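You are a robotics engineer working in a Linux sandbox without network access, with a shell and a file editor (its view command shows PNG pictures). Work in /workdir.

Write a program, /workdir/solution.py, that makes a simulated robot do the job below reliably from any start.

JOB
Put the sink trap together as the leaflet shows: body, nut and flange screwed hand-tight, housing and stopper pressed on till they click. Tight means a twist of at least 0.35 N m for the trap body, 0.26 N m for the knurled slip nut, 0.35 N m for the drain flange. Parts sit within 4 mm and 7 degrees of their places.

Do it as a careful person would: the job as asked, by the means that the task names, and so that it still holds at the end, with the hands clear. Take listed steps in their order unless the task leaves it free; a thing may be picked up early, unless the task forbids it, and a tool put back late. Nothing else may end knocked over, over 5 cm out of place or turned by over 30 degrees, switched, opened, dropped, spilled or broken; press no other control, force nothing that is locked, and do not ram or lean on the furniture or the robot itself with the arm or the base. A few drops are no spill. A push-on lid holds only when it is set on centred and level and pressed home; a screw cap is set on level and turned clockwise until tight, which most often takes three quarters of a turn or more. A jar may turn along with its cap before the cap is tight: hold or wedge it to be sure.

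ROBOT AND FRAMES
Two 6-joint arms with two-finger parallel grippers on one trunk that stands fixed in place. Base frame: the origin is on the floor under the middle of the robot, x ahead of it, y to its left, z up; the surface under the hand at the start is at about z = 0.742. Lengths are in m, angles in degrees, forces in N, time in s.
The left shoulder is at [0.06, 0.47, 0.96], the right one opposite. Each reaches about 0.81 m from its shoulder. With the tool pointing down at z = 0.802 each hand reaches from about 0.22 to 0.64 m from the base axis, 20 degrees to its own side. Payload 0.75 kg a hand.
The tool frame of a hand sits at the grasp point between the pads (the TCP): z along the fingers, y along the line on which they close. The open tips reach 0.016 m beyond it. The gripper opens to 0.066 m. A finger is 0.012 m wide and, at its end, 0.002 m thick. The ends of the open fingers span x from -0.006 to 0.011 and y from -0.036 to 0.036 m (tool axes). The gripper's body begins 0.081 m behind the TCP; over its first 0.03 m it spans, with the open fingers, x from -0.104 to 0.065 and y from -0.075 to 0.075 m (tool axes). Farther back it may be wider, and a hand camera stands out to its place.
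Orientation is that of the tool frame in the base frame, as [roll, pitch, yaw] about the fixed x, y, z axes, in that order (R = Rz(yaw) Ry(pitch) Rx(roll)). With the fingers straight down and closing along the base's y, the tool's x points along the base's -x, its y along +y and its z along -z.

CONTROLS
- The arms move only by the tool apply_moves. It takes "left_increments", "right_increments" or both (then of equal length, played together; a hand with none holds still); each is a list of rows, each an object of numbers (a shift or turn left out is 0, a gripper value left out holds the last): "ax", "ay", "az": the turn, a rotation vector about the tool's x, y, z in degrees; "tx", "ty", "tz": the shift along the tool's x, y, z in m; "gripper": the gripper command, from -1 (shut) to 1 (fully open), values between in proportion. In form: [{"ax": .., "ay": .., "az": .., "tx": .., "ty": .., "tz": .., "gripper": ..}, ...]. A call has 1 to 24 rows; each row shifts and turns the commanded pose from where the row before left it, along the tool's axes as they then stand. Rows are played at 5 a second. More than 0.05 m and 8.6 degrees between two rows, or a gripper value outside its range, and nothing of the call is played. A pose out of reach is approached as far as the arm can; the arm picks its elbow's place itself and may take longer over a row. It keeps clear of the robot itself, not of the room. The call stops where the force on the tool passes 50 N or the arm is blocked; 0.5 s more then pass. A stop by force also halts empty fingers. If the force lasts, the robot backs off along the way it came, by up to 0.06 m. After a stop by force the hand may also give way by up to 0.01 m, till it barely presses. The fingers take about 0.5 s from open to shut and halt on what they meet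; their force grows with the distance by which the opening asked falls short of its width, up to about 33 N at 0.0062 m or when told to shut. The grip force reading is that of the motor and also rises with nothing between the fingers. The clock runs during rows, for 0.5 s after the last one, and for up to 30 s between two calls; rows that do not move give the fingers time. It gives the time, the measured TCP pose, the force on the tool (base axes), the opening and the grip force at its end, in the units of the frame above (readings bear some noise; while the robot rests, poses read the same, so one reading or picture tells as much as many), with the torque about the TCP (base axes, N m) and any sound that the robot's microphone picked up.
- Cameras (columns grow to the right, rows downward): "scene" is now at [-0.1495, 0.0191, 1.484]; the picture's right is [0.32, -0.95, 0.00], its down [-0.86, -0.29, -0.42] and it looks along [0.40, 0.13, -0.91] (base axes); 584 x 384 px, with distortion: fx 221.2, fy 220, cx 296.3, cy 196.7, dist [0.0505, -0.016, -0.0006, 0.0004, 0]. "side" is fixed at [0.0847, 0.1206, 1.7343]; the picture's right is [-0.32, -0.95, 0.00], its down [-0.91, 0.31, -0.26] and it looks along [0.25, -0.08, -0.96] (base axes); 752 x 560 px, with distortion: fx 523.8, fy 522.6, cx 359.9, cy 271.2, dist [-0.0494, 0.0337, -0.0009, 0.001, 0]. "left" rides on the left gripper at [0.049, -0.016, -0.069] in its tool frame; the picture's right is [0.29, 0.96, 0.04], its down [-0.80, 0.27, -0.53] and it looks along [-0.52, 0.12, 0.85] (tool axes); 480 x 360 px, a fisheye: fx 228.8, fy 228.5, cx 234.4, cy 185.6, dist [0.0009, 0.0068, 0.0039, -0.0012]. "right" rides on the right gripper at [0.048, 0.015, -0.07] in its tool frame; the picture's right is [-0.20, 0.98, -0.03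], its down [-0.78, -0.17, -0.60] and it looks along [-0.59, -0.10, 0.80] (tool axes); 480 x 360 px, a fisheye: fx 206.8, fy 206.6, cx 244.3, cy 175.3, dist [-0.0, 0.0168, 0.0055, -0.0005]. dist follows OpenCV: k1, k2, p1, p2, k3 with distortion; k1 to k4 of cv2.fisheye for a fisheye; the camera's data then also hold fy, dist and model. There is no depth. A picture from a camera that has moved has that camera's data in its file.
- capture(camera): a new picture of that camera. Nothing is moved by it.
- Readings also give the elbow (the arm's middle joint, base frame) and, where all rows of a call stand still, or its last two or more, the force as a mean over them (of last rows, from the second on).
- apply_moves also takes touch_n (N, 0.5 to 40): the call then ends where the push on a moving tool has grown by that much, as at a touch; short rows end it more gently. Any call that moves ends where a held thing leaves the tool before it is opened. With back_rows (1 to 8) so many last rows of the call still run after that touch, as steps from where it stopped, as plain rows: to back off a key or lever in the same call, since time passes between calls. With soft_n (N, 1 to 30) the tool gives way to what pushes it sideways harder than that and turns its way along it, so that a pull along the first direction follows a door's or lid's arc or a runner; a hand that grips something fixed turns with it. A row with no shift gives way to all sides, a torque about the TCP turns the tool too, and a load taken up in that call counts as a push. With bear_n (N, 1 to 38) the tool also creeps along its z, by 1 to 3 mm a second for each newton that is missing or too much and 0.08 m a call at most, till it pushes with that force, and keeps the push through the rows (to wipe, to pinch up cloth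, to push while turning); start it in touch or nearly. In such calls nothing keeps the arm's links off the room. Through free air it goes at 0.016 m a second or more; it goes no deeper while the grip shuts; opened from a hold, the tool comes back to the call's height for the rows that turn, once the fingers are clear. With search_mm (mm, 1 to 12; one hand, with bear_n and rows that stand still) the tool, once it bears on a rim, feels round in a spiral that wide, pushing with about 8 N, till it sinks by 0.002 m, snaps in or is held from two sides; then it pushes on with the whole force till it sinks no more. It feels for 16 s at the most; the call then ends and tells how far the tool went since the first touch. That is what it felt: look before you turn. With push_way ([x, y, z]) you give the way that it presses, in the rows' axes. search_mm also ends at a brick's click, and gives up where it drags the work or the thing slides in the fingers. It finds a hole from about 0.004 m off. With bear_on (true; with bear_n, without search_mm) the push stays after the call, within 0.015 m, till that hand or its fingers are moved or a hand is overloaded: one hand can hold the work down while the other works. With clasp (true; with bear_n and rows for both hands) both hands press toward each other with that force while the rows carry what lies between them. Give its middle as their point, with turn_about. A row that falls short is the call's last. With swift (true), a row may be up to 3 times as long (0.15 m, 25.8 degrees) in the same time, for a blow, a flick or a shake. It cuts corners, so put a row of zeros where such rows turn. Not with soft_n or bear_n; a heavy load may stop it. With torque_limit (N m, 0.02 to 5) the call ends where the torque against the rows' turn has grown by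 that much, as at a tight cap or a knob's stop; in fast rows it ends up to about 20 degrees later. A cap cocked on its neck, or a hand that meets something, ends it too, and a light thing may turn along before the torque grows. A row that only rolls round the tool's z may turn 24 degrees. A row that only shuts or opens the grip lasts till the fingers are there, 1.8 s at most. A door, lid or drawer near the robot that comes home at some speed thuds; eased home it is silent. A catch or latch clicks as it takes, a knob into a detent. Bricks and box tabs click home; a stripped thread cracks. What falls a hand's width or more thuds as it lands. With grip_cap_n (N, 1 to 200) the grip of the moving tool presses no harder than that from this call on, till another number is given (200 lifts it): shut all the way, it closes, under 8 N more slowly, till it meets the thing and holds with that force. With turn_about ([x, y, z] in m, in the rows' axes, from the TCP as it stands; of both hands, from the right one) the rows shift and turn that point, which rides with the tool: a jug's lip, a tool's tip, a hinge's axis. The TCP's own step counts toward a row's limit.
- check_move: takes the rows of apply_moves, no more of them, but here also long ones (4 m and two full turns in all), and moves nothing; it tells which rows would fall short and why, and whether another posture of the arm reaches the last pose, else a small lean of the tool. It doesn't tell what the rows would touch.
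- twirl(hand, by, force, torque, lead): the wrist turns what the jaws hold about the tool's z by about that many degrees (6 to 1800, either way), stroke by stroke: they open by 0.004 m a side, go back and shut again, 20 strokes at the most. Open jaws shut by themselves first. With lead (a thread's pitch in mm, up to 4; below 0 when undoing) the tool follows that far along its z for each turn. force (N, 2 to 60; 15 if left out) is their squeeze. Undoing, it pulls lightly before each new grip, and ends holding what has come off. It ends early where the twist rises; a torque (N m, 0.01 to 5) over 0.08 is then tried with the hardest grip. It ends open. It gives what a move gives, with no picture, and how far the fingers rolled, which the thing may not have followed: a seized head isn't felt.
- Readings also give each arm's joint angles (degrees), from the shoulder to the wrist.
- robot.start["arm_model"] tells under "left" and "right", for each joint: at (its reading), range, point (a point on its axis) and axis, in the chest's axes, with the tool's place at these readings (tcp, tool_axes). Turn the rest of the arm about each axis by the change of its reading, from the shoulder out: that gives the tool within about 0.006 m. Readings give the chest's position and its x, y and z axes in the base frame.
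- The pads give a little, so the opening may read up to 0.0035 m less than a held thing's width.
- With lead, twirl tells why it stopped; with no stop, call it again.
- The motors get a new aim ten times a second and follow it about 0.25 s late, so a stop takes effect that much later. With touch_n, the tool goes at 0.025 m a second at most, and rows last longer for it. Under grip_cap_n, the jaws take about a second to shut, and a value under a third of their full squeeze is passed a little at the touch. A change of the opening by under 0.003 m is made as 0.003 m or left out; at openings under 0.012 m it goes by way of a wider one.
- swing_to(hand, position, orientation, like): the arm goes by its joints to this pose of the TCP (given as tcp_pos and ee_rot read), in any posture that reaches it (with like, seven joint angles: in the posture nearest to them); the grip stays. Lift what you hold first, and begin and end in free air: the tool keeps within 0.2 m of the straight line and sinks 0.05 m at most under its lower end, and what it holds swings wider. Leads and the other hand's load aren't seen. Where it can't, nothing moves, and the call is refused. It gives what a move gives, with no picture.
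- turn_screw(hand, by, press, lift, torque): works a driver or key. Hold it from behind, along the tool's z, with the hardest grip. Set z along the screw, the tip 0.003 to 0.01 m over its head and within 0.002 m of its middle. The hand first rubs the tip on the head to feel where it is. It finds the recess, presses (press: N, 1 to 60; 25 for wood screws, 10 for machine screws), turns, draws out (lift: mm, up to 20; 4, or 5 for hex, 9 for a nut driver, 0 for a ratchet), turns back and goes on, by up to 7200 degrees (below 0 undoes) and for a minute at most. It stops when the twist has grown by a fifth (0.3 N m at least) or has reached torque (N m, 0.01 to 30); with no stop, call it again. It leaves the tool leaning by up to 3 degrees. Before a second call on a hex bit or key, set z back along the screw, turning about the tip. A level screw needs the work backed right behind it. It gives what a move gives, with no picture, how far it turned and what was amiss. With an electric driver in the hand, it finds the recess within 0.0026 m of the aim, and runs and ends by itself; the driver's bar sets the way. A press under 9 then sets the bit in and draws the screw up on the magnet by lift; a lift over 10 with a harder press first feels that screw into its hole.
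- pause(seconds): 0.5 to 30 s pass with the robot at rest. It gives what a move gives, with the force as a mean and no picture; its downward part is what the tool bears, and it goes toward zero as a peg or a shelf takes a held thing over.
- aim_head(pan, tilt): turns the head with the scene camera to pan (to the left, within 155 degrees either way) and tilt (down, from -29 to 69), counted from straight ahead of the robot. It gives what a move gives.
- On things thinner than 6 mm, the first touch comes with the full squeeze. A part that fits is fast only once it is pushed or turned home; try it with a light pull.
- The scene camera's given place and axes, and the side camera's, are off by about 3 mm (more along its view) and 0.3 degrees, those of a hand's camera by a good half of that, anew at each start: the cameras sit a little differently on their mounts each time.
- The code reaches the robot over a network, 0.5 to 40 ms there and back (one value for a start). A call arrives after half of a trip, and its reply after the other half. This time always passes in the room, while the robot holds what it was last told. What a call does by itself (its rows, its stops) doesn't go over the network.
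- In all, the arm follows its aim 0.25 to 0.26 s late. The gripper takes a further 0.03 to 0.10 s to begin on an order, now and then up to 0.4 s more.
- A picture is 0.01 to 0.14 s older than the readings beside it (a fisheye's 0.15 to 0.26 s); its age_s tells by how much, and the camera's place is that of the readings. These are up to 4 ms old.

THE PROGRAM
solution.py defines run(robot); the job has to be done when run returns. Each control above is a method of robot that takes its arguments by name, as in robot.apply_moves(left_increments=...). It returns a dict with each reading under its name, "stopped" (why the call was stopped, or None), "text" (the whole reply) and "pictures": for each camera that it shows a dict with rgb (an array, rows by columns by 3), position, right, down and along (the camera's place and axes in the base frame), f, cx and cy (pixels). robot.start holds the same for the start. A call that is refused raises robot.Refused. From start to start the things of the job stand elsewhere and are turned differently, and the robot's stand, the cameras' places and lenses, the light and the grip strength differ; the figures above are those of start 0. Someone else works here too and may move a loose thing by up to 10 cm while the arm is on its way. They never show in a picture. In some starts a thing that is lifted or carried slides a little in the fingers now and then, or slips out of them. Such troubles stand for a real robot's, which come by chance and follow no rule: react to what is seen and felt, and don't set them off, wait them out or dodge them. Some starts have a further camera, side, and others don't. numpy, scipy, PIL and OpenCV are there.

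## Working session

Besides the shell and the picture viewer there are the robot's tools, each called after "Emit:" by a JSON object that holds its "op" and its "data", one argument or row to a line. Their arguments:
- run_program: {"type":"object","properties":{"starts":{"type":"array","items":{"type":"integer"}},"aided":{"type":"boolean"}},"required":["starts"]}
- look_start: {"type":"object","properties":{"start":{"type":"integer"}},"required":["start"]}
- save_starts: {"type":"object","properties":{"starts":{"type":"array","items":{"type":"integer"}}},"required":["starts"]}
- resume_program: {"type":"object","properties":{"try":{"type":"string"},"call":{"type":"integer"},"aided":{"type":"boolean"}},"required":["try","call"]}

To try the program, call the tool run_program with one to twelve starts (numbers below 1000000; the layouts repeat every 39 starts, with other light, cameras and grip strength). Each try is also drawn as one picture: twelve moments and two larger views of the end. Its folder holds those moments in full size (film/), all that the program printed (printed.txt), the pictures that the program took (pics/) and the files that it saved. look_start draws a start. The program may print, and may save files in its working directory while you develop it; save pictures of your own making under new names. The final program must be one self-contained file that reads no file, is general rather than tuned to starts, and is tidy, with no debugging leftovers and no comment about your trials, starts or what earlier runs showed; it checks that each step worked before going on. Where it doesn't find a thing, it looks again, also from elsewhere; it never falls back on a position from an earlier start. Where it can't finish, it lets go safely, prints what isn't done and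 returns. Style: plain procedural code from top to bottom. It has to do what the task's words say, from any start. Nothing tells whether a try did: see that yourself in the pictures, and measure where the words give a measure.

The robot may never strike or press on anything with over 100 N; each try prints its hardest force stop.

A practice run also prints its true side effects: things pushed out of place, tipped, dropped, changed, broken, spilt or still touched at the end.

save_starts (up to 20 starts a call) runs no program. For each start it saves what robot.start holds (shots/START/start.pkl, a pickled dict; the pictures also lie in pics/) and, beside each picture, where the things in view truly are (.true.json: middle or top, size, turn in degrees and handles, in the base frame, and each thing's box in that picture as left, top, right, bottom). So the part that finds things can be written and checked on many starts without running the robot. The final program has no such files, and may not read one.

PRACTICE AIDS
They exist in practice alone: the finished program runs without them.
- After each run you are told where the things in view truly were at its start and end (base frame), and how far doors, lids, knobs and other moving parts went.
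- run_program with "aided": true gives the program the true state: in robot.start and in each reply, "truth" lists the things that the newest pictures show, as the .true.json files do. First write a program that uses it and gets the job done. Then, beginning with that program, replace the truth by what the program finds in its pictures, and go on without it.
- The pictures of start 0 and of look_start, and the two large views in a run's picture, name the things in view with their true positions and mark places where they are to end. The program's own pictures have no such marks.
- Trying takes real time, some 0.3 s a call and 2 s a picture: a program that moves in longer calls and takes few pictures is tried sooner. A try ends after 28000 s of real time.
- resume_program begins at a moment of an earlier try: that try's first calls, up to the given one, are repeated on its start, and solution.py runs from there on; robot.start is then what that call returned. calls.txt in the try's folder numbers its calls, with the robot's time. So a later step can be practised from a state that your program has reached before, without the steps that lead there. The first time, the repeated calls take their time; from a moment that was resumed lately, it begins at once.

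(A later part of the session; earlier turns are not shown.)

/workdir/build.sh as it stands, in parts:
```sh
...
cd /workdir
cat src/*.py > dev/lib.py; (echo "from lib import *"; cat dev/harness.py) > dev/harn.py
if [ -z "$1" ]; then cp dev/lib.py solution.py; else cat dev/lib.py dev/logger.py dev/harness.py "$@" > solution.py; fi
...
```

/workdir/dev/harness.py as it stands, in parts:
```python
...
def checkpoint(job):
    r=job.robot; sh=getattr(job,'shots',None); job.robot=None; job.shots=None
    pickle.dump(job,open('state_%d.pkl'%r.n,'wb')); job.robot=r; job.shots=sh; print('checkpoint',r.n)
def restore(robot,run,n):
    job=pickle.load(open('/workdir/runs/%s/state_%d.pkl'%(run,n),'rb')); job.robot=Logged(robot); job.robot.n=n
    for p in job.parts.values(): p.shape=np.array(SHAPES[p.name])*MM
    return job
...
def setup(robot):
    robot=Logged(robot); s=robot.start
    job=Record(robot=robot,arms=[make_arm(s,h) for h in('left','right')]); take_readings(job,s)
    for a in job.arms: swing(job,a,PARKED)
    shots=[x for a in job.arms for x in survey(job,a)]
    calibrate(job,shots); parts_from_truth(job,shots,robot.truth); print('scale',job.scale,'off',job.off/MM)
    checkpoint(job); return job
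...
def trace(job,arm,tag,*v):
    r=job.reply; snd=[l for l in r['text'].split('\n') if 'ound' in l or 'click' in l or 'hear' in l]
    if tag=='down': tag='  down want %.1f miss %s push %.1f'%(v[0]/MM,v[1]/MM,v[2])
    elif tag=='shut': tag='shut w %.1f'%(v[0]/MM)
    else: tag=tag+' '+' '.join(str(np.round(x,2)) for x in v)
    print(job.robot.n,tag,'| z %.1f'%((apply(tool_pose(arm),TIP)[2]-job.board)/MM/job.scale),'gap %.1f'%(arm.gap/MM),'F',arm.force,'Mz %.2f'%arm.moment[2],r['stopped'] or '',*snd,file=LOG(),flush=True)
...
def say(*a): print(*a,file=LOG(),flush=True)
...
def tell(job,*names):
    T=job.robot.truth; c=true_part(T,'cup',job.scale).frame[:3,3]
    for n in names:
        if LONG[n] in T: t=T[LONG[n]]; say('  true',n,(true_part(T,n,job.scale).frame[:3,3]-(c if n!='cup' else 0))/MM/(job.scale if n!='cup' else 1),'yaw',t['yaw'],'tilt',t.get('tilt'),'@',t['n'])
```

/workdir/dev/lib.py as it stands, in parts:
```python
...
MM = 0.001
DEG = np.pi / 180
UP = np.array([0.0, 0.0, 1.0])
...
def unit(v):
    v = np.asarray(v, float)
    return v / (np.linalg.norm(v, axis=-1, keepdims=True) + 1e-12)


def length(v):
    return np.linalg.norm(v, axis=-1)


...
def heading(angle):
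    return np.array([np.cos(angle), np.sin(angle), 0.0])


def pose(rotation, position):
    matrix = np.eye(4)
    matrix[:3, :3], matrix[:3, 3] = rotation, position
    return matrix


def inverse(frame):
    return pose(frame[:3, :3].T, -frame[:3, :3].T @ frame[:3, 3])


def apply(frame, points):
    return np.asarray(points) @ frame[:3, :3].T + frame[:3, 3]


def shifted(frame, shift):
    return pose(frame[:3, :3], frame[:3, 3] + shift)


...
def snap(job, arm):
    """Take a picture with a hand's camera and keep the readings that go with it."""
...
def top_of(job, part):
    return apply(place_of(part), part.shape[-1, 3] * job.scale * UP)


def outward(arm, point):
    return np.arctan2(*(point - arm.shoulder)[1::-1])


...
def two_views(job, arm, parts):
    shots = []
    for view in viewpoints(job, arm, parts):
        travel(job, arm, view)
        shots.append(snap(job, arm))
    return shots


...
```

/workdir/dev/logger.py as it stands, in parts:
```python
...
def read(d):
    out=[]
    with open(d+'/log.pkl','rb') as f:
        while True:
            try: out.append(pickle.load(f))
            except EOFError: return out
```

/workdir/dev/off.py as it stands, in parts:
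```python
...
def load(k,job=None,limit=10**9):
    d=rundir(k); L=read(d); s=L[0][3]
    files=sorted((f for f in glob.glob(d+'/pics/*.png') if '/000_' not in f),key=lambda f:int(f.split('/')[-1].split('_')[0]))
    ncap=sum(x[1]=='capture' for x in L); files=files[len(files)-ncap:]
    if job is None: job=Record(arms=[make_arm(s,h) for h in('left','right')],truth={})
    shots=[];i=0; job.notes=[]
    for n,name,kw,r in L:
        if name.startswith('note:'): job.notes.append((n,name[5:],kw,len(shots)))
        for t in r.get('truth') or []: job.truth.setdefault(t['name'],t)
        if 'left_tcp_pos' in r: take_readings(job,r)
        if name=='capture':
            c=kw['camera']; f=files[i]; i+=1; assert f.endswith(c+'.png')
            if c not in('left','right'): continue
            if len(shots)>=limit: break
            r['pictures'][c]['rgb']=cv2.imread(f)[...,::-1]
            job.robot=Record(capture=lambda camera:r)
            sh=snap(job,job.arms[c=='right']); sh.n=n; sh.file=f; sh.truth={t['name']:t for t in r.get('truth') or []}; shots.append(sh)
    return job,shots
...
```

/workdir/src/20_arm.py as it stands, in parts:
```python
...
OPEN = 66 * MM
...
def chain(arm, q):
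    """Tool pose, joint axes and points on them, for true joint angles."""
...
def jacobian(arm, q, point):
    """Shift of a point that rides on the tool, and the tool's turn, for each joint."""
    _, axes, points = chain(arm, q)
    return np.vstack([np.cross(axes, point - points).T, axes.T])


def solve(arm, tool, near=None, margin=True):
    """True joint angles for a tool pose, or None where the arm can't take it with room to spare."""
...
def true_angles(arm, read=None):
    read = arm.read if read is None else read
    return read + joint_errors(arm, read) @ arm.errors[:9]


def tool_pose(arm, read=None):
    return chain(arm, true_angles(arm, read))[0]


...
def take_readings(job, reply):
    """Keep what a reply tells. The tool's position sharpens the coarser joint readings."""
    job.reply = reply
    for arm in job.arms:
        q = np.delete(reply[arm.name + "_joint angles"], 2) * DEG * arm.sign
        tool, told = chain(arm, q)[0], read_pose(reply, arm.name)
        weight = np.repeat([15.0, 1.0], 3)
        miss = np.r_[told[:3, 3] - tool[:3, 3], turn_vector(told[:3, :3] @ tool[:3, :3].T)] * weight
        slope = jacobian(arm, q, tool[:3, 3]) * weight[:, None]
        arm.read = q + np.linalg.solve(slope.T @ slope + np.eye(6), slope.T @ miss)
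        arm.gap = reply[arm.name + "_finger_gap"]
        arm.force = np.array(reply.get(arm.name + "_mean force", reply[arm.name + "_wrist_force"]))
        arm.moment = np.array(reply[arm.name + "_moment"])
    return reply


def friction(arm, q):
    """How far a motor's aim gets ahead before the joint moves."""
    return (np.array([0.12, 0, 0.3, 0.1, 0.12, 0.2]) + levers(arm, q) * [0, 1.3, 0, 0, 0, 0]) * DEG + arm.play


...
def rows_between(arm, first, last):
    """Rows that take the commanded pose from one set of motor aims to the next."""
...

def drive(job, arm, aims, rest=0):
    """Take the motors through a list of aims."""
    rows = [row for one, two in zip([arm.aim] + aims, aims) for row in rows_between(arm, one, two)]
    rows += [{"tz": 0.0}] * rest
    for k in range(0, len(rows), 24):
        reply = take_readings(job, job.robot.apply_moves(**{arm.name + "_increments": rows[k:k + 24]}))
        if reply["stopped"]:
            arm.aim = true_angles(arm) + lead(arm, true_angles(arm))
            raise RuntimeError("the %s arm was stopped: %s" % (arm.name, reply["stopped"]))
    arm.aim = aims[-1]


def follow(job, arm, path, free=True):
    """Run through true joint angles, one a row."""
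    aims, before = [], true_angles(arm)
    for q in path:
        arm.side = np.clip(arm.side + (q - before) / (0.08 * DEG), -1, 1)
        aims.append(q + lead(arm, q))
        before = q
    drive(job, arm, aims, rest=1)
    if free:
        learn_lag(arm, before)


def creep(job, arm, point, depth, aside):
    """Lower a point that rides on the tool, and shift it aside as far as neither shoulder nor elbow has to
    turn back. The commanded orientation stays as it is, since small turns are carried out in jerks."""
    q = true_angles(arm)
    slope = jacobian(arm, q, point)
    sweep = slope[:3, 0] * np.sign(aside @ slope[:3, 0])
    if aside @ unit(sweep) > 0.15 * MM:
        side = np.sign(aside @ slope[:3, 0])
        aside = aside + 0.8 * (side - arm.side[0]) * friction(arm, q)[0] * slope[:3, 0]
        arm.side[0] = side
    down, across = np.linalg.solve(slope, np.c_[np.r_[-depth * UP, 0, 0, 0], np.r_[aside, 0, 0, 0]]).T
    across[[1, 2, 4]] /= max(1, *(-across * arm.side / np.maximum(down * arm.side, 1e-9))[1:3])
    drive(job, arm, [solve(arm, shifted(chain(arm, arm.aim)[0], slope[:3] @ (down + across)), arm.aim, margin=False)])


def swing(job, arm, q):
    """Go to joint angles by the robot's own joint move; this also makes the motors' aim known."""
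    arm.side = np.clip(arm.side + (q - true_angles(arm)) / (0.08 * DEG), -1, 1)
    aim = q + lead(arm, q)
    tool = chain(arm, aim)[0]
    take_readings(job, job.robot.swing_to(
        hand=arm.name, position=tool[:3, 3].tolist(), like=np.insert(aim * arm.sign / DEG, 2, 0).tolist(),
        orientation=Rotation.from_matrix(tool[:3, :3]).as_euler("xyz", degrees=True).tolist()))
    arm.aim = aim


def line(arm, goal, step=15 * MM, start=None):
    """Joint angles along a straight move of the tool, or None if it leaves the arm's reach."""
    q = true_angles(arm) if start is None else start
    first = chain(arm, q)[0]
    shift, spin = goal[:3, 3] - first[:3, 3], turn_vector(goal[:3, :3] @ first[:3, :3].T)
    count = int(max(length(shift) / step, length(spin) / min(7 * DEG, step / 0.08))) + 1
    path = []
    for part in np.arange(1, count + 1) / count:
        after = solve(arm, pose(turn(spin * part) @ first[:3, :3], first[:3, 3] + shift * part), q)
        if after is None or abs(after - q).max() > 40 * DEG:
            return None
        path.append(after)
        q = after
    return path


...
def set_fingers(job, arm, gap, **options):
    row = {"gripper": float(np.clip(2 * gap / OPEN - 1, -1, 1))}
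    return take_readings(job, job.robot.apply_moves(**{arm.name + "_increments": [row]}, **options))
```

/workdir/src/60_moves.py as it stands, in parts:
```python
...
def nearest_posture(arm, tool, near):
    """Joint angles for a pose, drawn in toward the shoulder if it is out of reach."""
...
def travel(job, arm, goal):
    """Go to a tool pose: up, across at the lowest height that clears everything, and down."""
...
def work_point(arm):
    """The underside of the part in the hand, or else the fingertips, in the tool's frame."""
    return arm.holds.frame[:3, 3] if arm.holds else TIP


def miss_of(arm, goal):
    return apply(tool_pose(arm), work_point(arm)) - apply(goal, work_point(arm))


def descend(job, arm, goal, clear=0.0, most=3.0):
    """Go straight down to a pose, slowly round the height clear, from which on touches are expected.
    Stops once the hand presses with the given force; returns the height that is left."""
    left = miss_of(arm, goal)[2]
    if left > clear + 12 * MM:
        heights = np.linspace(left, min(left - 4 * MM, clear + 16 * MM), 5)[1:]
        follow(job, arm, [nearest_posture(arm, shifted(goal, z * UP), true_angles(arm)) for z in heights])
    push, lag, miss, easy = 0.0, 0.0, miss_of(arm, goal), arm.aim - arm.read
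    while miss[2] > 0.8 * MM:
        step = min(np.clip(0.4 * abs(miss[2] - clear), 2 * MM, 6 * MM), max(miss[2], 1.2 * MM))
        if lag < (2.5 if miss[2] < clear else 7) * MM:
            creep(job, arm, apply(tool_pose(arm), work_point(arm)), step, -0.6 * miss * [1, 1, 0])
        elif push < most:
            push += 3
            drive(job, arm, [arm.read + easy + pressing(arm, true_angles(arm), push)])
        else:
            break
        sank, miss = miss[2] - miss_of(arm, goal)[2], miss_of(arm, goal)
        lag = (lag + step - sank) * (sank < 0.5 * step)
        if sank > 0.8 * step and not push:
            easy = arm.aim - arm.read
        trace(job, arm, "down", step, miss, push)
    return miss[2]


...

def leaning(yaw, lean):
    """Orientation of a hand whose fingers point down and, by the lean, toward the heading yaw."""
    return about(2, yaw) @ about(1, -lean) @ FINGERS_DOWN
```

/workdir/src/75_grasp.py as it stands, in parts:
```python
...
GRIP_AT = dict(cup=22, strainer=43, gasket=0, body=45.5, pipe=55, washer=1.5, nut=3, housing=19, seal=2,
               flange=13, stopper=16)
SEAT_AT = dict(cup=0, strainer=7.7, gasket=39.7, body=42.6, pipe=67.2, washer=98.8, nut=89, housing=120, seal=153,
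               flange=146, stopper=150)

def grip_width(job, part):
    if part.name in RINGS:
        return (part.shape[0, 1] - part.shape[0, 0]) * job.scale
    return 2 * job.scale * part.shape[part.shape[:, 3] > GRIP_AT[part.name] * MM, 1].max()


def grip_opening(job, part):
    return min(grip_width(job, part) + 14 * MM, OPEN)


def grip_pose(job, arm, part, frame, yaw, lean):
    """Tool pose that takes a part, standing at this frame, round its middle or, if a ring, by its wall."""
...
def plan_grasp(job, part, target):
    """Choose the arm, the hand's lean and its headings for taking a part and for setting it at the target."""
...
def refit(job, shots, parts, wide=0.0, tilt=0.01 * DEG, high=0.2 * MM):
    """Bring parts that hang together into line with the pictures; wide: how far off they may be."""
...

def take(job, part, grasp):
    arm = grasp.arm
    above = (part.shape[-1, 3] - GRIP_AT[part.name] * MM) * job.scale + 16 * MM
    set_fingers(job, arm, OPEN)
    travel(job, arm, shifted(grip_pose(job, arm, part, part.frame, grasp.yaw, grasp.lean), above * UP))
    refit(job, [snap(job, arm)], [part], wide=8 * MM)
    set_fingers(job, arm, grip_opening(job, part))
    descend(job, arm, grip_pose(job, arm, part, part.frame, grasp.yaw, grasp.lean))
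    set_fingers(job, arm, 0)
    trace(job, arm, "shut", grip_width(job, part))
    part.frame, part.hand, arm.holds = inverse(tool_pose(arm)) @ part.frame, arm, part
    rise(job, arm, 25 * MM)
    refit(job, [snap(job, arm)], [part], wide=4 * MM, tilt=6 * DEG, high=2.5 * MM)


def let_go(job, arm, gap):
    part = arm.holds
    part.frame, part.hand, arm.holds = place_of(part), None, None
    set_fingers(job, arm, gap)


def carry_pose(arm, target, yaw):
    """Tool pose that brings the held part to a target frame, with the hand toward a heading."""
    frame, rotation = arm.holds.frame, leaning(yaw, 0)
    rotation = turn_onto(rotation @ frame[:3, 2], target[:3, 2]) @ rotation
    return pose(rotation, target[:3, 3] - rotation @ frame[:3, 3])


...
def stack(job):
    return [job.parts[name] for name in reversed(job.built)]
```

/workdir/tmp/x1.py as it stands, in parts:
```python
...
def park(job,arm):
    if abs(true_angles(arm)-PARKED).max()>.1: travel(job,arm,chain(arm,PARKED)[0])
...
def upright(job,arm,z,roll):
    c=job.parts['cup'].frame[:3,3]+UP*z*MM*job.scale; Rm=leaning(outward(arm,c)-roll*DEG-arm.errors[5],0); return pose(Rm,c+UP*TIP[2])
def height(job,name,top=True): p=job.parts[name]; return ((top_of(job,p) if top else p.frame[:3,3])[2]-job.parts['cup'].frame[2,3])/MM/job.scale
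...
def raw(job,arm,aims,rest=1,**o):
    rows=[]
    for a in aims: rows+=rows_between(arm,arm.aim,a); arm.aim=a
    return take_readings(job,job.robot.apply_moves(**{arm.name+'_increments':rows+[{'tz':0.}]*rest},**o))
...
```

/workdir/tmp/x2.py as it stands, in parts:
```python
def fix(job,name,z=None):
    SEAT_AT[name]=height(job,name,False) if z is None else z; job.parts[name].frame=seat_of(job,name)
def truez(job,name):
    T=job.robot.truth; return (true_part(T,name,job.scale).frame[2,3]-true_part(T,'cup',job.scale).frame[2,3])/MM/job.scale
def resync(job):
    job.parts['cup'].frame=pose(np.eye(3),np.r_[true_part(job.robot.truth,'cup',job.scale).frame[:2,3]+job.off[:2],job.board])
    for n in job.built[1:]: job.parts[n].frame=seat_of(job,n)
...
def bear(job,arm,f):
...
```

```bash
cd /workdir && cat runs/030_start2/trace.txt | grep -v ' down ' | cut -c1-150 | tail -110
```

```text
  true cup [ 433.00 -132.00  751.57] yaw 70.0 tilt 0 @ 846
  true seal [   0.00    0.00  163.73] yaw -95.0 tilt 5 @ 846
  true flange [ -0.95   0.95 159.58] yaw -110.0 tilt 0 @ 846
  true housing [ -0.95   0.95 127.83] yaw 116.0 tilt 0 @ 846
--- clasp flange
850 fit flange x10  score 0.30 moved [-1.27  0.85 -0.06] tilt [-0.00 -0.00] z 159.5
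858 gripped  | z 171.9 gap 59.5 F [ 2.04  1.08  7.44] Mz -0.02 
859 bear 4 [ 436.30 -131.82] [ 0.66  0.20] | z 171.9 gap 59.5 F [-0.07  0.34  9.45] Mz 0.00 
860 roll -130.75 0.35 [ 436.40 -132.23] | z 171.7 gap 59.5 F [-2.10 -2.50  7.50] Mz 0.04 
861 roll -101.88 0.48 [ 436.37 -132.53] | z 171.7 gap 59.5 F [-3.00 -3.10  6.80] Mz 0.06 
862 roll -72.9 0.5 [ 436.18 -132.32] | z 171.6 gap 59.5 F [-2.20 -2.20  7.20] Mz 0.05 
863 roll -43.96 0.56 [ 436.40 -131.53] | z 171.3 gap 59.5 F [-0.90 -2.20 11.40] Mz 0.06 
864 roll -14.9 0.49 [ 436.71 -131.33] | z 171.0 gap 59.5 F [-2.30 -3.10  6.10] Mz 0.09 
865 roll 14.03 0.57 [ 436.80 -132.04] | z 170.8 gap 59.5 F [-3.10 -2.10  6.00] Mz 0.04 
866 roll 43.12 0.48 [ 437.10 -132.53] | z 170.9 gap 59.5 F [-0.70 -1.60  6.10] Mz 0.05 
867 roll 71.92 0.68 [ 436.69 -132.73] | z 170.8 gap 59.5 F [-1.50 -1.60  7.50] Mz 0.05 
868 roll 101.03 0.57 [ 436.17 -132.35] | z 170.9 gap 59.5 F [-3.50 -2.90  6.10] Mz 0.07 
869 roll 129.72 0.88 [ 436.08 -131.95] | z 170.7 gap 59.5 F [ 0.20  0.30  7.40] Mz 0.05 
870 roll 159.04 0.56 [ 436.18 -131.94] | z 170.4 gap 59.4 F [-1.50 -0.80  6.10] Mz 0.05 
871 bear 0 [ 436.08 -131.93] [ 0.50  0.01] | z 170.4 gap 59.4 F [ 0.40  0.47  0.33] Mz -0.01 
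872 open [ 436.08 -131.84] | z 170.4 gap 66.0 F [ 2.32  2.76  0.76] Mz 0.00 
  true cup [ 433.00 -131.00  751.57] yaw 69.0 tilt 0 @ 873
  true pipe [ 0.00 -0.95 67.17] yaw -113.0 tilt 0 @ 873
  true housing [  0.00  -0.95 127.83] yaw 102.0 tilt 0 @ 873
  true seal [  0.00  -1.90 162.79] yaw -108.0 tilt 5 @ 873
  true flange [  0.00  -0.95 158.63] yaw -70.0 tilt 0 @ 873
875 back [ 436.58 -131.86] | z 170.0 gap 66.0 F [ 1.40  1.50 -0.50] Mz -0.02 
876 gripped [ 436.68 -132.05] | z 170.0 gap 60.5 F [ 1.37  1.45  0.35] Mz 0.00 
877 bear 4 [ 436.69 -132.04] [ 0.64  0.01] | z 170.0 gap 60.5 F [ 0.38  0.33  5.43] Mz 0.00 
878 roll -131.76 0.87 [ 436.87 -131.97] | z 169.8 gap 60.5 F [-1.00 -1.80  7.50] Mz 0.05 
879 roll -102.47 0.57 [ 436.87 -132.26] | z 169.7 gap 60.5 F [-2.50 -2.50  7.00] Mz 0.06 
880 roll -73.76 0.87 [ 436.47 -132.26] | z 169.5 gap 60.5 F [  0.40   0.80  12.90] Mz 0.06 
881 roll -44.66 0.77 [ 436.09 -132.32] | z 169.4 gap 60.5 F [-1.30 -1.40  7.60] Mz 0.05 
882 roll -15.48 0.59 [ 435.99 -132.13] | z 169.2 gap 60.5 F [-2.60 -1.00  6.70] Mz 0.01 
883 roll 13.32 0.79 [ 436.19 -132.32] | z 169.0 gap 60.5 F [-1.30 -1.80  5.60] Mz 0.05 
884 roll 42.32 0.78 [ 436.29 -132.32] | z 168.9 gap 60.5 F [-3.80 -2.90  5.50] Mz 0.08 
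885 roll 71.14 0.97 [ 436.39 -132.04] | z 168.6 gap 60.5 F [ 0.60  0.80  8.90] Mz 0.06 
886 roll 99.93 1.18 [ 437.28 -133.05] | z 168.7 gap 60.5 F [  1.10   1.10  11.60] Mz 0.06 
887 roll 129.32 0.79 [ 436.79 -132.54] | z 168.7 gap 60.5 F [-1.40 -0.50  6.90] Mz 0.04 
888 roll 158.23 0.87 [ 436.67 -131.96] | z 168.4 gap 60.5 F [  2.20   2.20  12.40] Mz 0.03 
889 bear 0 [ 436.67 -131.96] [ 0.52 -0.01] | z 168.5 gap 60.5 F [-0.51 -0.35  2.89] Mz -0.01 
890 open [ 436.59 -131.84] | z 168.5 gap 66.0 F [ 1.98  1.59  1.00] Mz 0.03 
  true cup [ 433.00 -131.00  751.57] yaw 68.0 tilt 0 @ 891
  true pipe [  0.95   0.00  67.17] yaw -165.0 tilt 0 @ 891
  true housing [   0.95    0.00  127.83] yaw 51.0 tilt 0 @ 891
  true seal [  0.00  -0.95 162.79] yaw -160.0 tilt 3 @ 891
  true flange [   0.95    0.00  156.73] yaw -28.0 tilt 0 @ 891
893 back [ 436.87 -131.96] | z 167.8 gap 66.0 F [ 2.80  2.70 -0.30] Mz -0.01 
894 gripped [ 436.78 -132.36] | z 167.8 gap 58.6 F [ 2.10  1.42  0.00] Mz 0.00 
895 bear 4 [ 436.78 -132.36] [ 0.49 -0.05] | z 167.8 gap 58.6 F [ 0.31 -0.44  5.63] Mz -0.03 
896 roll -131.89 0.92 [ 436.76 -132.36] | z 167.5 gap 58.6 F [-0.70  0.20  8.60] Mz 0.05 
897 roll -102.97 1.0 [ 436.57 -132.45] | z 167.3 gap 58.6 F [-2.90 -1.70  6.20] Mz 0.07 
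898 roll -73.98 1.01 [ 436.56 -132.36] | z 167.4 gap 58.6 F [-3.30 -2.10  5.90] Mz 0.09 
899 roll -44.89 0.92 [ 436.46 -132.26] | z 167.3 gap 58.6 F [-1.10 -1.40  7.90] Mz 0.08 
900 roll -16.0 1.03 [ 436.57 -131.96] | z 167.3 gap 58.6 F [-1.40 -1.10 11.30] Mz 0.07 
901 roll 12.93 1.1 [ 436.48 -131.76] | z 167.4 gap 58.6 F [-1.50 -2.00  7.90] Mz 0.10 
  true cup [ 433.00 -131.00  751.57] yaw 67.0 tilt 0 @ 902
  true pipe [ 0.00 -0.95 67.17] yaw 83.0 tilt 1 @ 902
  true housing [ -0.95   0.00 127.83] yaw -62.0 tilt 1 @ 902
  true seal [ -0.95   0.95 162.79] yaw 86.0 tilt 2 @ 902
  true flange [ -0.95   0.00 156.73] yaw 159.0 tilt 1 @ 902
903 roll 41.73 1.31 [ 436.87 -131.96] | z 167.3 gap 58.6 F [ 1.40 -0.50  9.30] Mz 0.10 
  true cup [ 433.00 -131.00  751.57] yaw 67.0 tilt 0 @ 904
  true pipe [  0.00   0.00  67.17] yaw 54.0 tilt 1 @ 904
  true housing [ -0.95   0.00 127.83] yaw -90.0 tilt 1 @ 904
  true seal [   0.00    0.95  162.79] yaw 58.0 tilt 2 @ 904
  true flange [ -0.95   0.00 156.73] yaw 130.0 tilt 1 @ 904
905 roll 70.91 1.12 [ 436.88 -132.26] | z 167.2 gap 58.6 F [-2.60 -1.90  6.10] Mz 0.07 
906 roll 99.84 1.19 [ 436.97 -132.77] | z 167.3 gap 58.6 F [-1.00 -1.90 10.70] Mz 0.04 
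907 roll 128.99 1.04 [ 437.17 -133.07] | z 167.3 gap 58.6 F [-1.20 -1.30 11.00] Mz 0.08 
908 roll 157.8 1.24 [ 436.88 -132.64] | z 167.2 gap 58.6 F [-3.40 -2.90 10.20] Mz 0.09 
909 bear 0 [ 436.78 -132.76] [ 0.28 -0.13] | z 167.3 gap 58.6 F [-1.22 -0.51  0.69] Mz 0.01 
910 open [ 436.88 -132.57] | z 167.3 gap 66.0 F [ 1.57  1.63  0.35] Mz -0.03 
  true cup [ 433.00 -131.00  751.57] yaw 66.0 tilt 0 @ 911
  true pipe [ 0.95 -0.95 67.17] yaw -39.0 tilt 0 @ 911
  true housing [  0.95  -0.95 127.83] yaw 176.0 tilt 0 @ 911
  true seal [  1.90  -0.95 162.79] yaw -36.0 tilt 2 @ 911
  true flange [  0.95  -0.95 156.73] yaw 14.0 tilt 0 @ 911
913 back [ 437.19 -132.56] | z 166.7 gap 66.0 F [ 1.70  1.50  0.30] Mz -0.02 
914 gripped [ 437.17 -132.66] | z 166.7 gap 60.5 F [-0.03 -0.10 -0.13] Mz -0.03 
915 bear 4 [ 437.17 -132.66] [ 0.38 -0.10] | z 166.6 gap 60.5 F [-1.24 -1.50  6.54] Mz 0.01 
916 roll -131.82 1.06 [ 437.36 -132.67] | z 166.5 gap 60.5 F [-2.00 -2.70  7.70] Mz 0.07 
917 roll -102.76 1.0 [ 437.17 -132.57] | z 166.4 gap 60.5 F [-1.90 -0.80 11.80] Mz 0.10 
  true cup [ 433.00 -131.00  751.57] yaw 66.0 tilt 0 @ 918
  true pipe [ 0.95 -0.95 67.17] yaw -52.0 tilt 0 @ 918
  true housing [  0.95  -0.95 127.83] yaw 164.0 tilt 0 @ 918
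  true seal [  0.95  -1.90 162.79] yaw -48.0 tilt 2 @ 918
  true flange [  0.00  -0.95 155.79] yaw -43.0 tilt 1 @ 918
919 roll -73.57 0.81 [ 436.46 -132.66] | z 166.4 gap 60.5 F [-1.50 -0.80  6.90] Mz 0.07 
920 roll -44.68 0.92 [ 436.18 -132.25] | z 166.3 gap 60.5 F [-2.70 -2.90  7.20] Mz 0.05 
921 roll -15.37 0.61 [ 436.09 -131.74] | z 166.1 gap 60.5 F [-1.40 -0.50  6.70] Mz 0.03 
922 roll 13.51 0.73 [ 436.29 -131.44] | z 166.0 gap 60.5 F [ 0.40  1.20  6.30] Mz 0.06 
923 roll 42.51 0.73 [ 436.29 -131.54] | z 165.8 gap 60.5 F [ 0.50  0.60  5.20] Mz 0.03 
924 roll 71.52 0.72 [ 437.39 -132.28] | z 165.5 gap 60.5 F [-1.80 -1.40  4.60] Mz 0.06 
925 roll 100.61 0.63 [ 437.09 -132.25] | z 165.3 gap 60.5 F [-3.20 -1.80  7.40] Mz 0.05 
926 roll 129.55 0.69 [ 436.99 -132.36] | z 165.3 gap 60.5 F [-1.10 -0.70  6.70] Mz 0.05 
927 roll 158.25 0.99 [ 436.88 -132.27] | z 165.0 gap 60.5 F [-1.00 -1.00 11.30] Mz 0.08 
928 bear 0 [ 436.68 -132.46] [ 0.20 -0.23] | z 165.1 gap 60.5 F [-0.82 -0.44  0.36] Mz 0.00 
929 open [ 436.69 -132.25] | z 165.1 gap 66.0 F [ 1.78  1.86  0.47] Mz -0.01 
  true cup [ 433.00 -131.00  751.57] yaw 65.0 tilt 0 @ 930
  true pipe [ 0.00 -0.95 67.17] yaw -66.0 tilt 0 @ 930
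  true housing [  0.00  -0.95 127.83] yaw 149.0 tilt 0 @ 930
  true seal [  0.95  -1.90 161.84] yaw -63.0 tilt 0 @ 930
  true flange [  0.00  -0.95 154.84] yaw 56.0 tilt 0 @ 930
```

```bash
cd /workdir && python3 - <<'E'
s=open('src/20_arm.py').read()
a=s.index('def drive('); b=s.index('def follow(')
s=s[:a]+'''def play(job, arm, rows, **options):
    """Play rows. A stop leaves the motors' aim where the arm has got to."""
    for k in range(0, len(rows), 24):
        reply = take_readings(job, job.robot.apply_moves(**{arm.name + "_increments": rows[k:k + 24]}, **options))
        if reply["stopped"]:
            arm.aim = arm.read
            raise RuntimeError("the %s arm was stopped: %s" % (arm.name, reply["stopped"]))


def drive(job, arm, aims, rest=0):
    """Take the motors through a list of aims."""
    rows = [row for one, two in zip([arm.aim] + aims, aims) for row in rows_between(arm, one, two)]
    play(job, arm, rows + [{"tz": 0.0}] * rest)
    arm.aim = aims[-1]


def roll(job, arm, angle, pace):
    """Turn the hand about its own axis, by at most pace a row."""
    count = int(abs(angle) / pace) + 1
    play(job, arm, [{"az": float(angle / DEG / count)}] * count)
    arm.aim = arm.aim + angle * np.eye(6)[5]


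'''+s[b:]
a=s.index('def creep('); b=s.index('def swing(')
s=s[:a]+'''def creep(job, arm, point, ahead, aside):
    """Move a point that rides on the tool ahead, and aside as far as neither shoulder nor elbow has to turn
    back. The commanded orientation stays as it is, since small turns are carried out in jerks."""
    q = true_angles(arm)
    slope = jacobian(arm, q, point)
    if abs(aside @ unit(slope[:3, 0])) > 0.15 * MM:
        side = np.sign(aside @ slope[:3, 0])
        aside = aside + 0.8 * (side - arm.side[0]) * friction(arm, q)[0] * slope[:3, 0]
        arm.side[0] = side
    along, across = np.linalg.solve(slope, np.c_[np.r_[ahead, 0, 0, 0], np.r_[aside, 0, 0, 0]]).T
    across[[1, 2, 4]] /= max(1, *(-across * arm.side / np.maximum(along * arm.side, 1e-9))[1:3])
    drive(job, arm, [solve(arm, shifted(chain(arm, arm.aim)[0], slope[:3] @ (along + across)), arm.aim, margin=False)])


'''+s[b:]
a=s.index('def line(')
s=s[:a]+'''def set_fingers(job, arm, gap):
    play(job, arm, [{"gripper": float(np.clip(2 * gap / OPEN - 1, -1, 1))}])
'''
s=s.replace('''    job.reply = reply
    for arm''','''    job.reply = reply
    job.heard += str(reply.get("heard") or "")
    for arm''')
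open('src/20_arm.py','w').write(s)
s=open('src/60_moves.py').read()
a=s.index('def descend('); b=s.index('def leaning(')
s=s[:a]+'''def feed(job, arm, goal, most=4.0, way=-UP):
    """Go on straight to a pose in short steps, shortest at both ends, where touches are expected.
    Stops once the hand presses with the given force; returns the distance that is left."""
    miss = miss_of(arm, goal)
    first, left, lag, free = -miss @ way, -miss @ way, 0.0, -arm.force @ way
    while left > 0.8 * MM and (lag < 2.5 * MM or -arm.force @ way < free + most) and lag < (4 + 3 * most) * MM:
        step = np.clip(0.4 * min(left, first - left) * (lag < 1.5 * MM), 2 * MM, 6 * MM)
        step = min(step, max(left, 1.2 * MM))
        creep(job, arm, apply(tool_pose(arm), work_point(arm)), step * way, -0.6 * (miss + left * way))
        miss = miss_of(arm, goal)
        gone, left = left + miss @ way, -miss @ way
        lag = max(lag + step - gone, 0) * (0.5 if gone > 0.5 * step else 1)
        if lag < 1 * MM:
            free += 0.4 * (-arm.force @ way - free)
        trace(job, arm, "down", step, miss, lag / MM)
    return left


def straight(job, arm, goal, free=False):
    """Go straight to a pose with the same orientation, gently at first."""
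    shift = tool_pose(arm)[:3, 3] - goal[:3, 3]
    shares = 1 - np.linspace(0, 1, int(length(shift) / (7 * MM)) + 3)[1:] ** 1.5
    follow(job, arm, [nearest_posture(arm, shifted(goal, shift * share), true_angles(arm)) for share in shares], free)


def rise(job, arm, height):
    straight(job, arm, shifted(tool_pose(arm), height * UP))


def run_up(arm, goal):
    """Where a descent to a pose begins: above it and a little aside, so that the elbow turns one way only."""
    reach = goal[:3, 3] - arm.hand * goal[:3, 2] - arm.shoulder
    return 22 * MM * UP + 5 * MM * np.sign(reach[2]) * unit(reach * [1, 1, 0])


def line_up(job, arm, goal, slack=1 * MM):
    """Come down to a pose in free air; go up and come again if the hand ends beside it."""
    offset = np.zeros(3)
    for _ in range(3):
        if length(miss_of(arm, goal) - run_up(arm, goal)) > 5 * MM:
            straight(job, arm, shifted(goal, run_up(arm, goal) + offset))
        straight(job, arm, shifted(goal, run_up(arm, goal) * [0.3, 0.3, 0.5] + offset), free=True)
        feed(job, arm, goal)
        if length(miss_of(arm, goal)[:2]) < slack:
            return
        offset = offset - miss_of(arm, goal) * [1, 1, 0]


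'''+s[b:]
open('src/60_moves.py','w').write(s)
s=open('src/75_grasp.py').read()
a=s.index('def take('); b=s.index('def let_go(')
s=s[:a]+'''def take(job, part, grasp):
    arm = grasp.arm
    above = ((part.shape[-1, 3] - GRIP_AT[part.name] * MM) * job.scale + 2 * MM) * UP
    set_fingers(job, arm, OPEN)
    goal = grip_pose(job, arm, part, part.frame, grasp.yaw, grasp.lean)
    travel(job, arm, shifted(goal, above + run_up(arm, goal)))
    refit(job, [snap(job, arm)], [part], wide=8 * MM)
    goal = grip_pose(job, arm, part, part.frame, grasp.yaw, grasp.lean)
    set_fingers(job, arm, grip_opening(job, part))
    line_up(job, arm, shifted(goal, above), 2 * MM)
    feed(job, arm, goal)
    set_fingers(job, arm, 0)
    trace(job, arm, "shut", grip_width(job, part))
    part.frame, part.hand, arm.holds = inverse(tool_pose(arm)) @ part.frame, arm, part
    rise(job, arm, 25 * MM)
    refit(job, [snap(job, arm)], [part], wide=4 * MM, tilt=6 * DEG, high=2.5 * MM)


'''+s[b:]
s=s.replace('nut=89, housing=120, seal=153,\n               flange=146, stopper=150','nut=90.9, housing=127.8,\n               seal=160.8, flange=153.3, stopper=158')
open('src/75_grasp.py','w').write(s)
s=open('dev/harness.py').read()
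s=s.replace("job.robot.n=n\n","job.robot.n=n; job.heard=''\n").replace("job=Record(robot=robot,","job=Record(robot=robot,heard='',")
open('dev/harness.py','w').write(s)
s=open('dev/off.py').read()
s=s.replace("shots=[];i=0; job.notes=[]","shots=[];i=0; job.notes=[]; job.heard=''")
open('dev/off.py','w').write(s)
E
cat > tmp/e17.py <<'E'
def clasp(job,name,zt,rl,gap=OPEN,shut=True):
    arm=job.arms[1]; say('--- clasp',name); z=height(job,name,False)+zt
    h=max(height(job,n) for n in job.built); g=upright(job,arm,h+2,rl)
    set_fingers(job,arm,OPEN); travel(job,arm,shifted(g,run_up(arm,g))); refit(job,[snap(job,arm)],stack(job),6*MM); set_fingers(job,arm,gap); line_up(job,arm,upright(job,arm,h+2,rl)); feed(job,arm,upright(job,arm,z,rl))
    if shut: set_fingers(job,arm,0); trace(job,arm,'gripped')
def hold_pose(job,arm):
    p=apply(job.parts['housing'].frame,UP*21*MM*job.scale); R=leaning(outward(arm,p),100*DEG); return pose(R,p-R@[4*MM,0,10*MM])
def run(robot):
    job=restore(robot,'030_start2',931); L,R=job.arms; raw(job,R,[]); snap(job,R); N=('cup','seal','flange','housing'); tell(job,*N)
    SEAT_AT.update(flange=154.8); resync(job); park(job,R); set_fingers(job,L,OPEN)
    way=heading(outward(L,job.parts['housing'].frame[:3,3]))
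    travel(job,L,shifted(hold_pose(job,L),-way*75*MM)); s1=snap(job,L); straight(job,L,shifted(hold_pose(job,L),-way*42*MM),True)
    refit(job,[snap(job,L),s1],stack(job),5*MM,high=6*MM); feed(job,L,hold_pose(job,L),way=way); snap(job,L); set_fingers(job,L,0); trace(job,L,'hold'); snap(job,L); tell(job,*N); bear(job,L,0); resync(job)
    clasp(job,'flange',13,-160)
    for s in range(2):
        bear(job,R,3)
        for k in range(16):
            roll(job,R,20*DEG,11*DEG); trace(job,R,'roll',R.read[5]/DEG,(R.aim-R.read)[5]/DEG,tool_pose(R)[:2,3]/MM,L.moment,L.force)
            if R.moment[2]>.15: break
        snap(job,L); tell(job,*N)
        if R.moment[2]>.15:
            for k in range(12):
                roll(job,R,2*DEG,11*DEG); trace(job,R,'roll',R.read[5]/DEG,(R.aim-R.read)[5]/DEG,tool_pose(R)[:2,3]/MM,L.moment,L.force)
                if k%3==2: snap(job,L); tell(job,'housing','flange')
            break
        bear(job,R,0); set_fingers(job,R,OPEN); roll(job,R,-320*DEG,23*DEG); trace(job,R,'back',R.read[5]/DEG,(R.aim-R.read)[5]/DEG,tool_pose(R)[:2,3]/MM); set_fingers(job,R,0)
    roll(job,R,(R.read-R.aim)[5],9*DEG); trace(job,R,'ease'); bear(job,R,0); set_fingers(job,R,OPEN); rise(job,R,30*MM); set_fingers(job,L,OPEN); straight(job,L,shifted(tool_pose(L),-way*.14)); park(job,L); snap(job,R); tell(job,*N); fix(job,'flange',truez(job,'flange')); resync(job); checkpoint(job)
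    p=job.parts['stopper']; base=job.parts['flange']
    g=plan_grasp(job,p,pose(np.eye(3),top_of(job,base))); arm=g.arm; say('grasp',arm.name,g.lean/DEG,g.yaw/DEG,g.then/DEG,g.cost)
    take(job,p,g); sh=two_views(job,arm,[base]); refit(job,sh,stack(job),8*MM); refit(job,sh,[p],2*MM,3*DEG,5*MM); refit(job,sh,[base])
    G=lambda z: carry_pose(arm,pose(np.eye(3),top_of(job,base)+UP*z*MM),g.then)
    travel(job,arm,shifted(G(3),run_up(arm,G(3)))); refit(job,[snap(job,arm)],[p],2*MM,2*DEG,5*MM); line_up(job,arm,G(3)); feed(job,arm,G(-20)); snap(job,arm); tell(job,'cup','stopper')
    let_go(job,arm,OPEN); rise(job,arm,30*MM); job.built.append('stopper'); snap(job,arm); tell(job,'cup','stopper'); fix(job,'stopper',truez(job,'stopper')); checkpoint(job)
    clasp(job,'stopper',21,0,14*MM,False)
    for f in range(4,40,4):
        bear(job,R,f); snap(job,R); tell(job,'stopper')
        if R.force[2]>40: break
    bear(job,R,0); rise(job,R,.04); set_fingers(job,R,OPEN); two_views(job,R,stack(job)); park(job,R)
E
./build.sh tmp/x1.py tmp/x2.py tmp/e17.py
```

```text
(no output)
```

Emit:
{"op": "resume_program", "data": {
  "try": "030_start2",
  "call": 931,
  "aided": true
}}

```text
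start 2: the program ran to its end; ended at 1366 s after 188 calls; force stops 0; side effects: none; picture: runs/031_start2/film.png
truly, at the start (base frame, m): trap cup middle [0.419, -0.024, 0.779], turned -100.0 degrees; hair strainer middle [0.484, -0.032, 0.781], turned 93.0 degrees; black gasket middle [0.4, 0.291, 0.76], turned -69.0 degrees; inlet pipe middle [0.552, 0.211, 0.791], turned -22.0 degrees; blue slip washer middle [0.393, 0.201, 0.762], turned 109.0 degrees; red basin seal middle [0.385, 0.122, 0.762], turned -94.0 degrees; trap body middle [0.345, -0.085, 0.781], turned -104.0 degrees; knurled slip nut middle [0.561, 0.022, 0.761], turned 38.0 degrees; brass drain housing middle [0.553, -0.133, 0.772], turned 160.0 degrees; drain flange middle [0.487, -0.179, 0.762], turned -21.0 degrees; pop-up stopper middle [0.271, -0.243, 0.76], turned -157.0 degrees; plumbing board middle [0.442, -0.003, 0.752], turned -94.0 degrees; sink trap leaflet middle [0.754, -0.028, 0.878], turned -91.0 degrees
truly, at the end (base frame, m): trap cup middle [0.433, -0.132, 0.779], turned 64.0 degrees; inlet pipe middle [0.433, -0.132, 0.862], turned -78.0 degrees; red basin seal middle [0.433, -0.133, 0.925], turned -75.0 degrees; trap body middle [0.43, -0.142, 0.826], turned 165.0 degrees; knurled slip nut middle [0.433, -0.132, 0.857], turned -165.0 degrees; brass drain housing middle [0.433, -0.132, 0.907], turned 137.0 degrees; drain flange middle [0.433, -0.132, 0.925], turned -83.0 degrees; pop-up stopper middle [0.433, -0.132, 0.934], turned -21.0 degrees; coral towel middle [0.594, -0.549, 0.767], its own corners [[0.561, -0.434, 0.752], [0.516, -0.539, 0.752], [0.488, -0.656, 0.753], [0.592, -0.455, 0.788]], 29% lying open
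checkpoint 1014
checkpoint 1065
```

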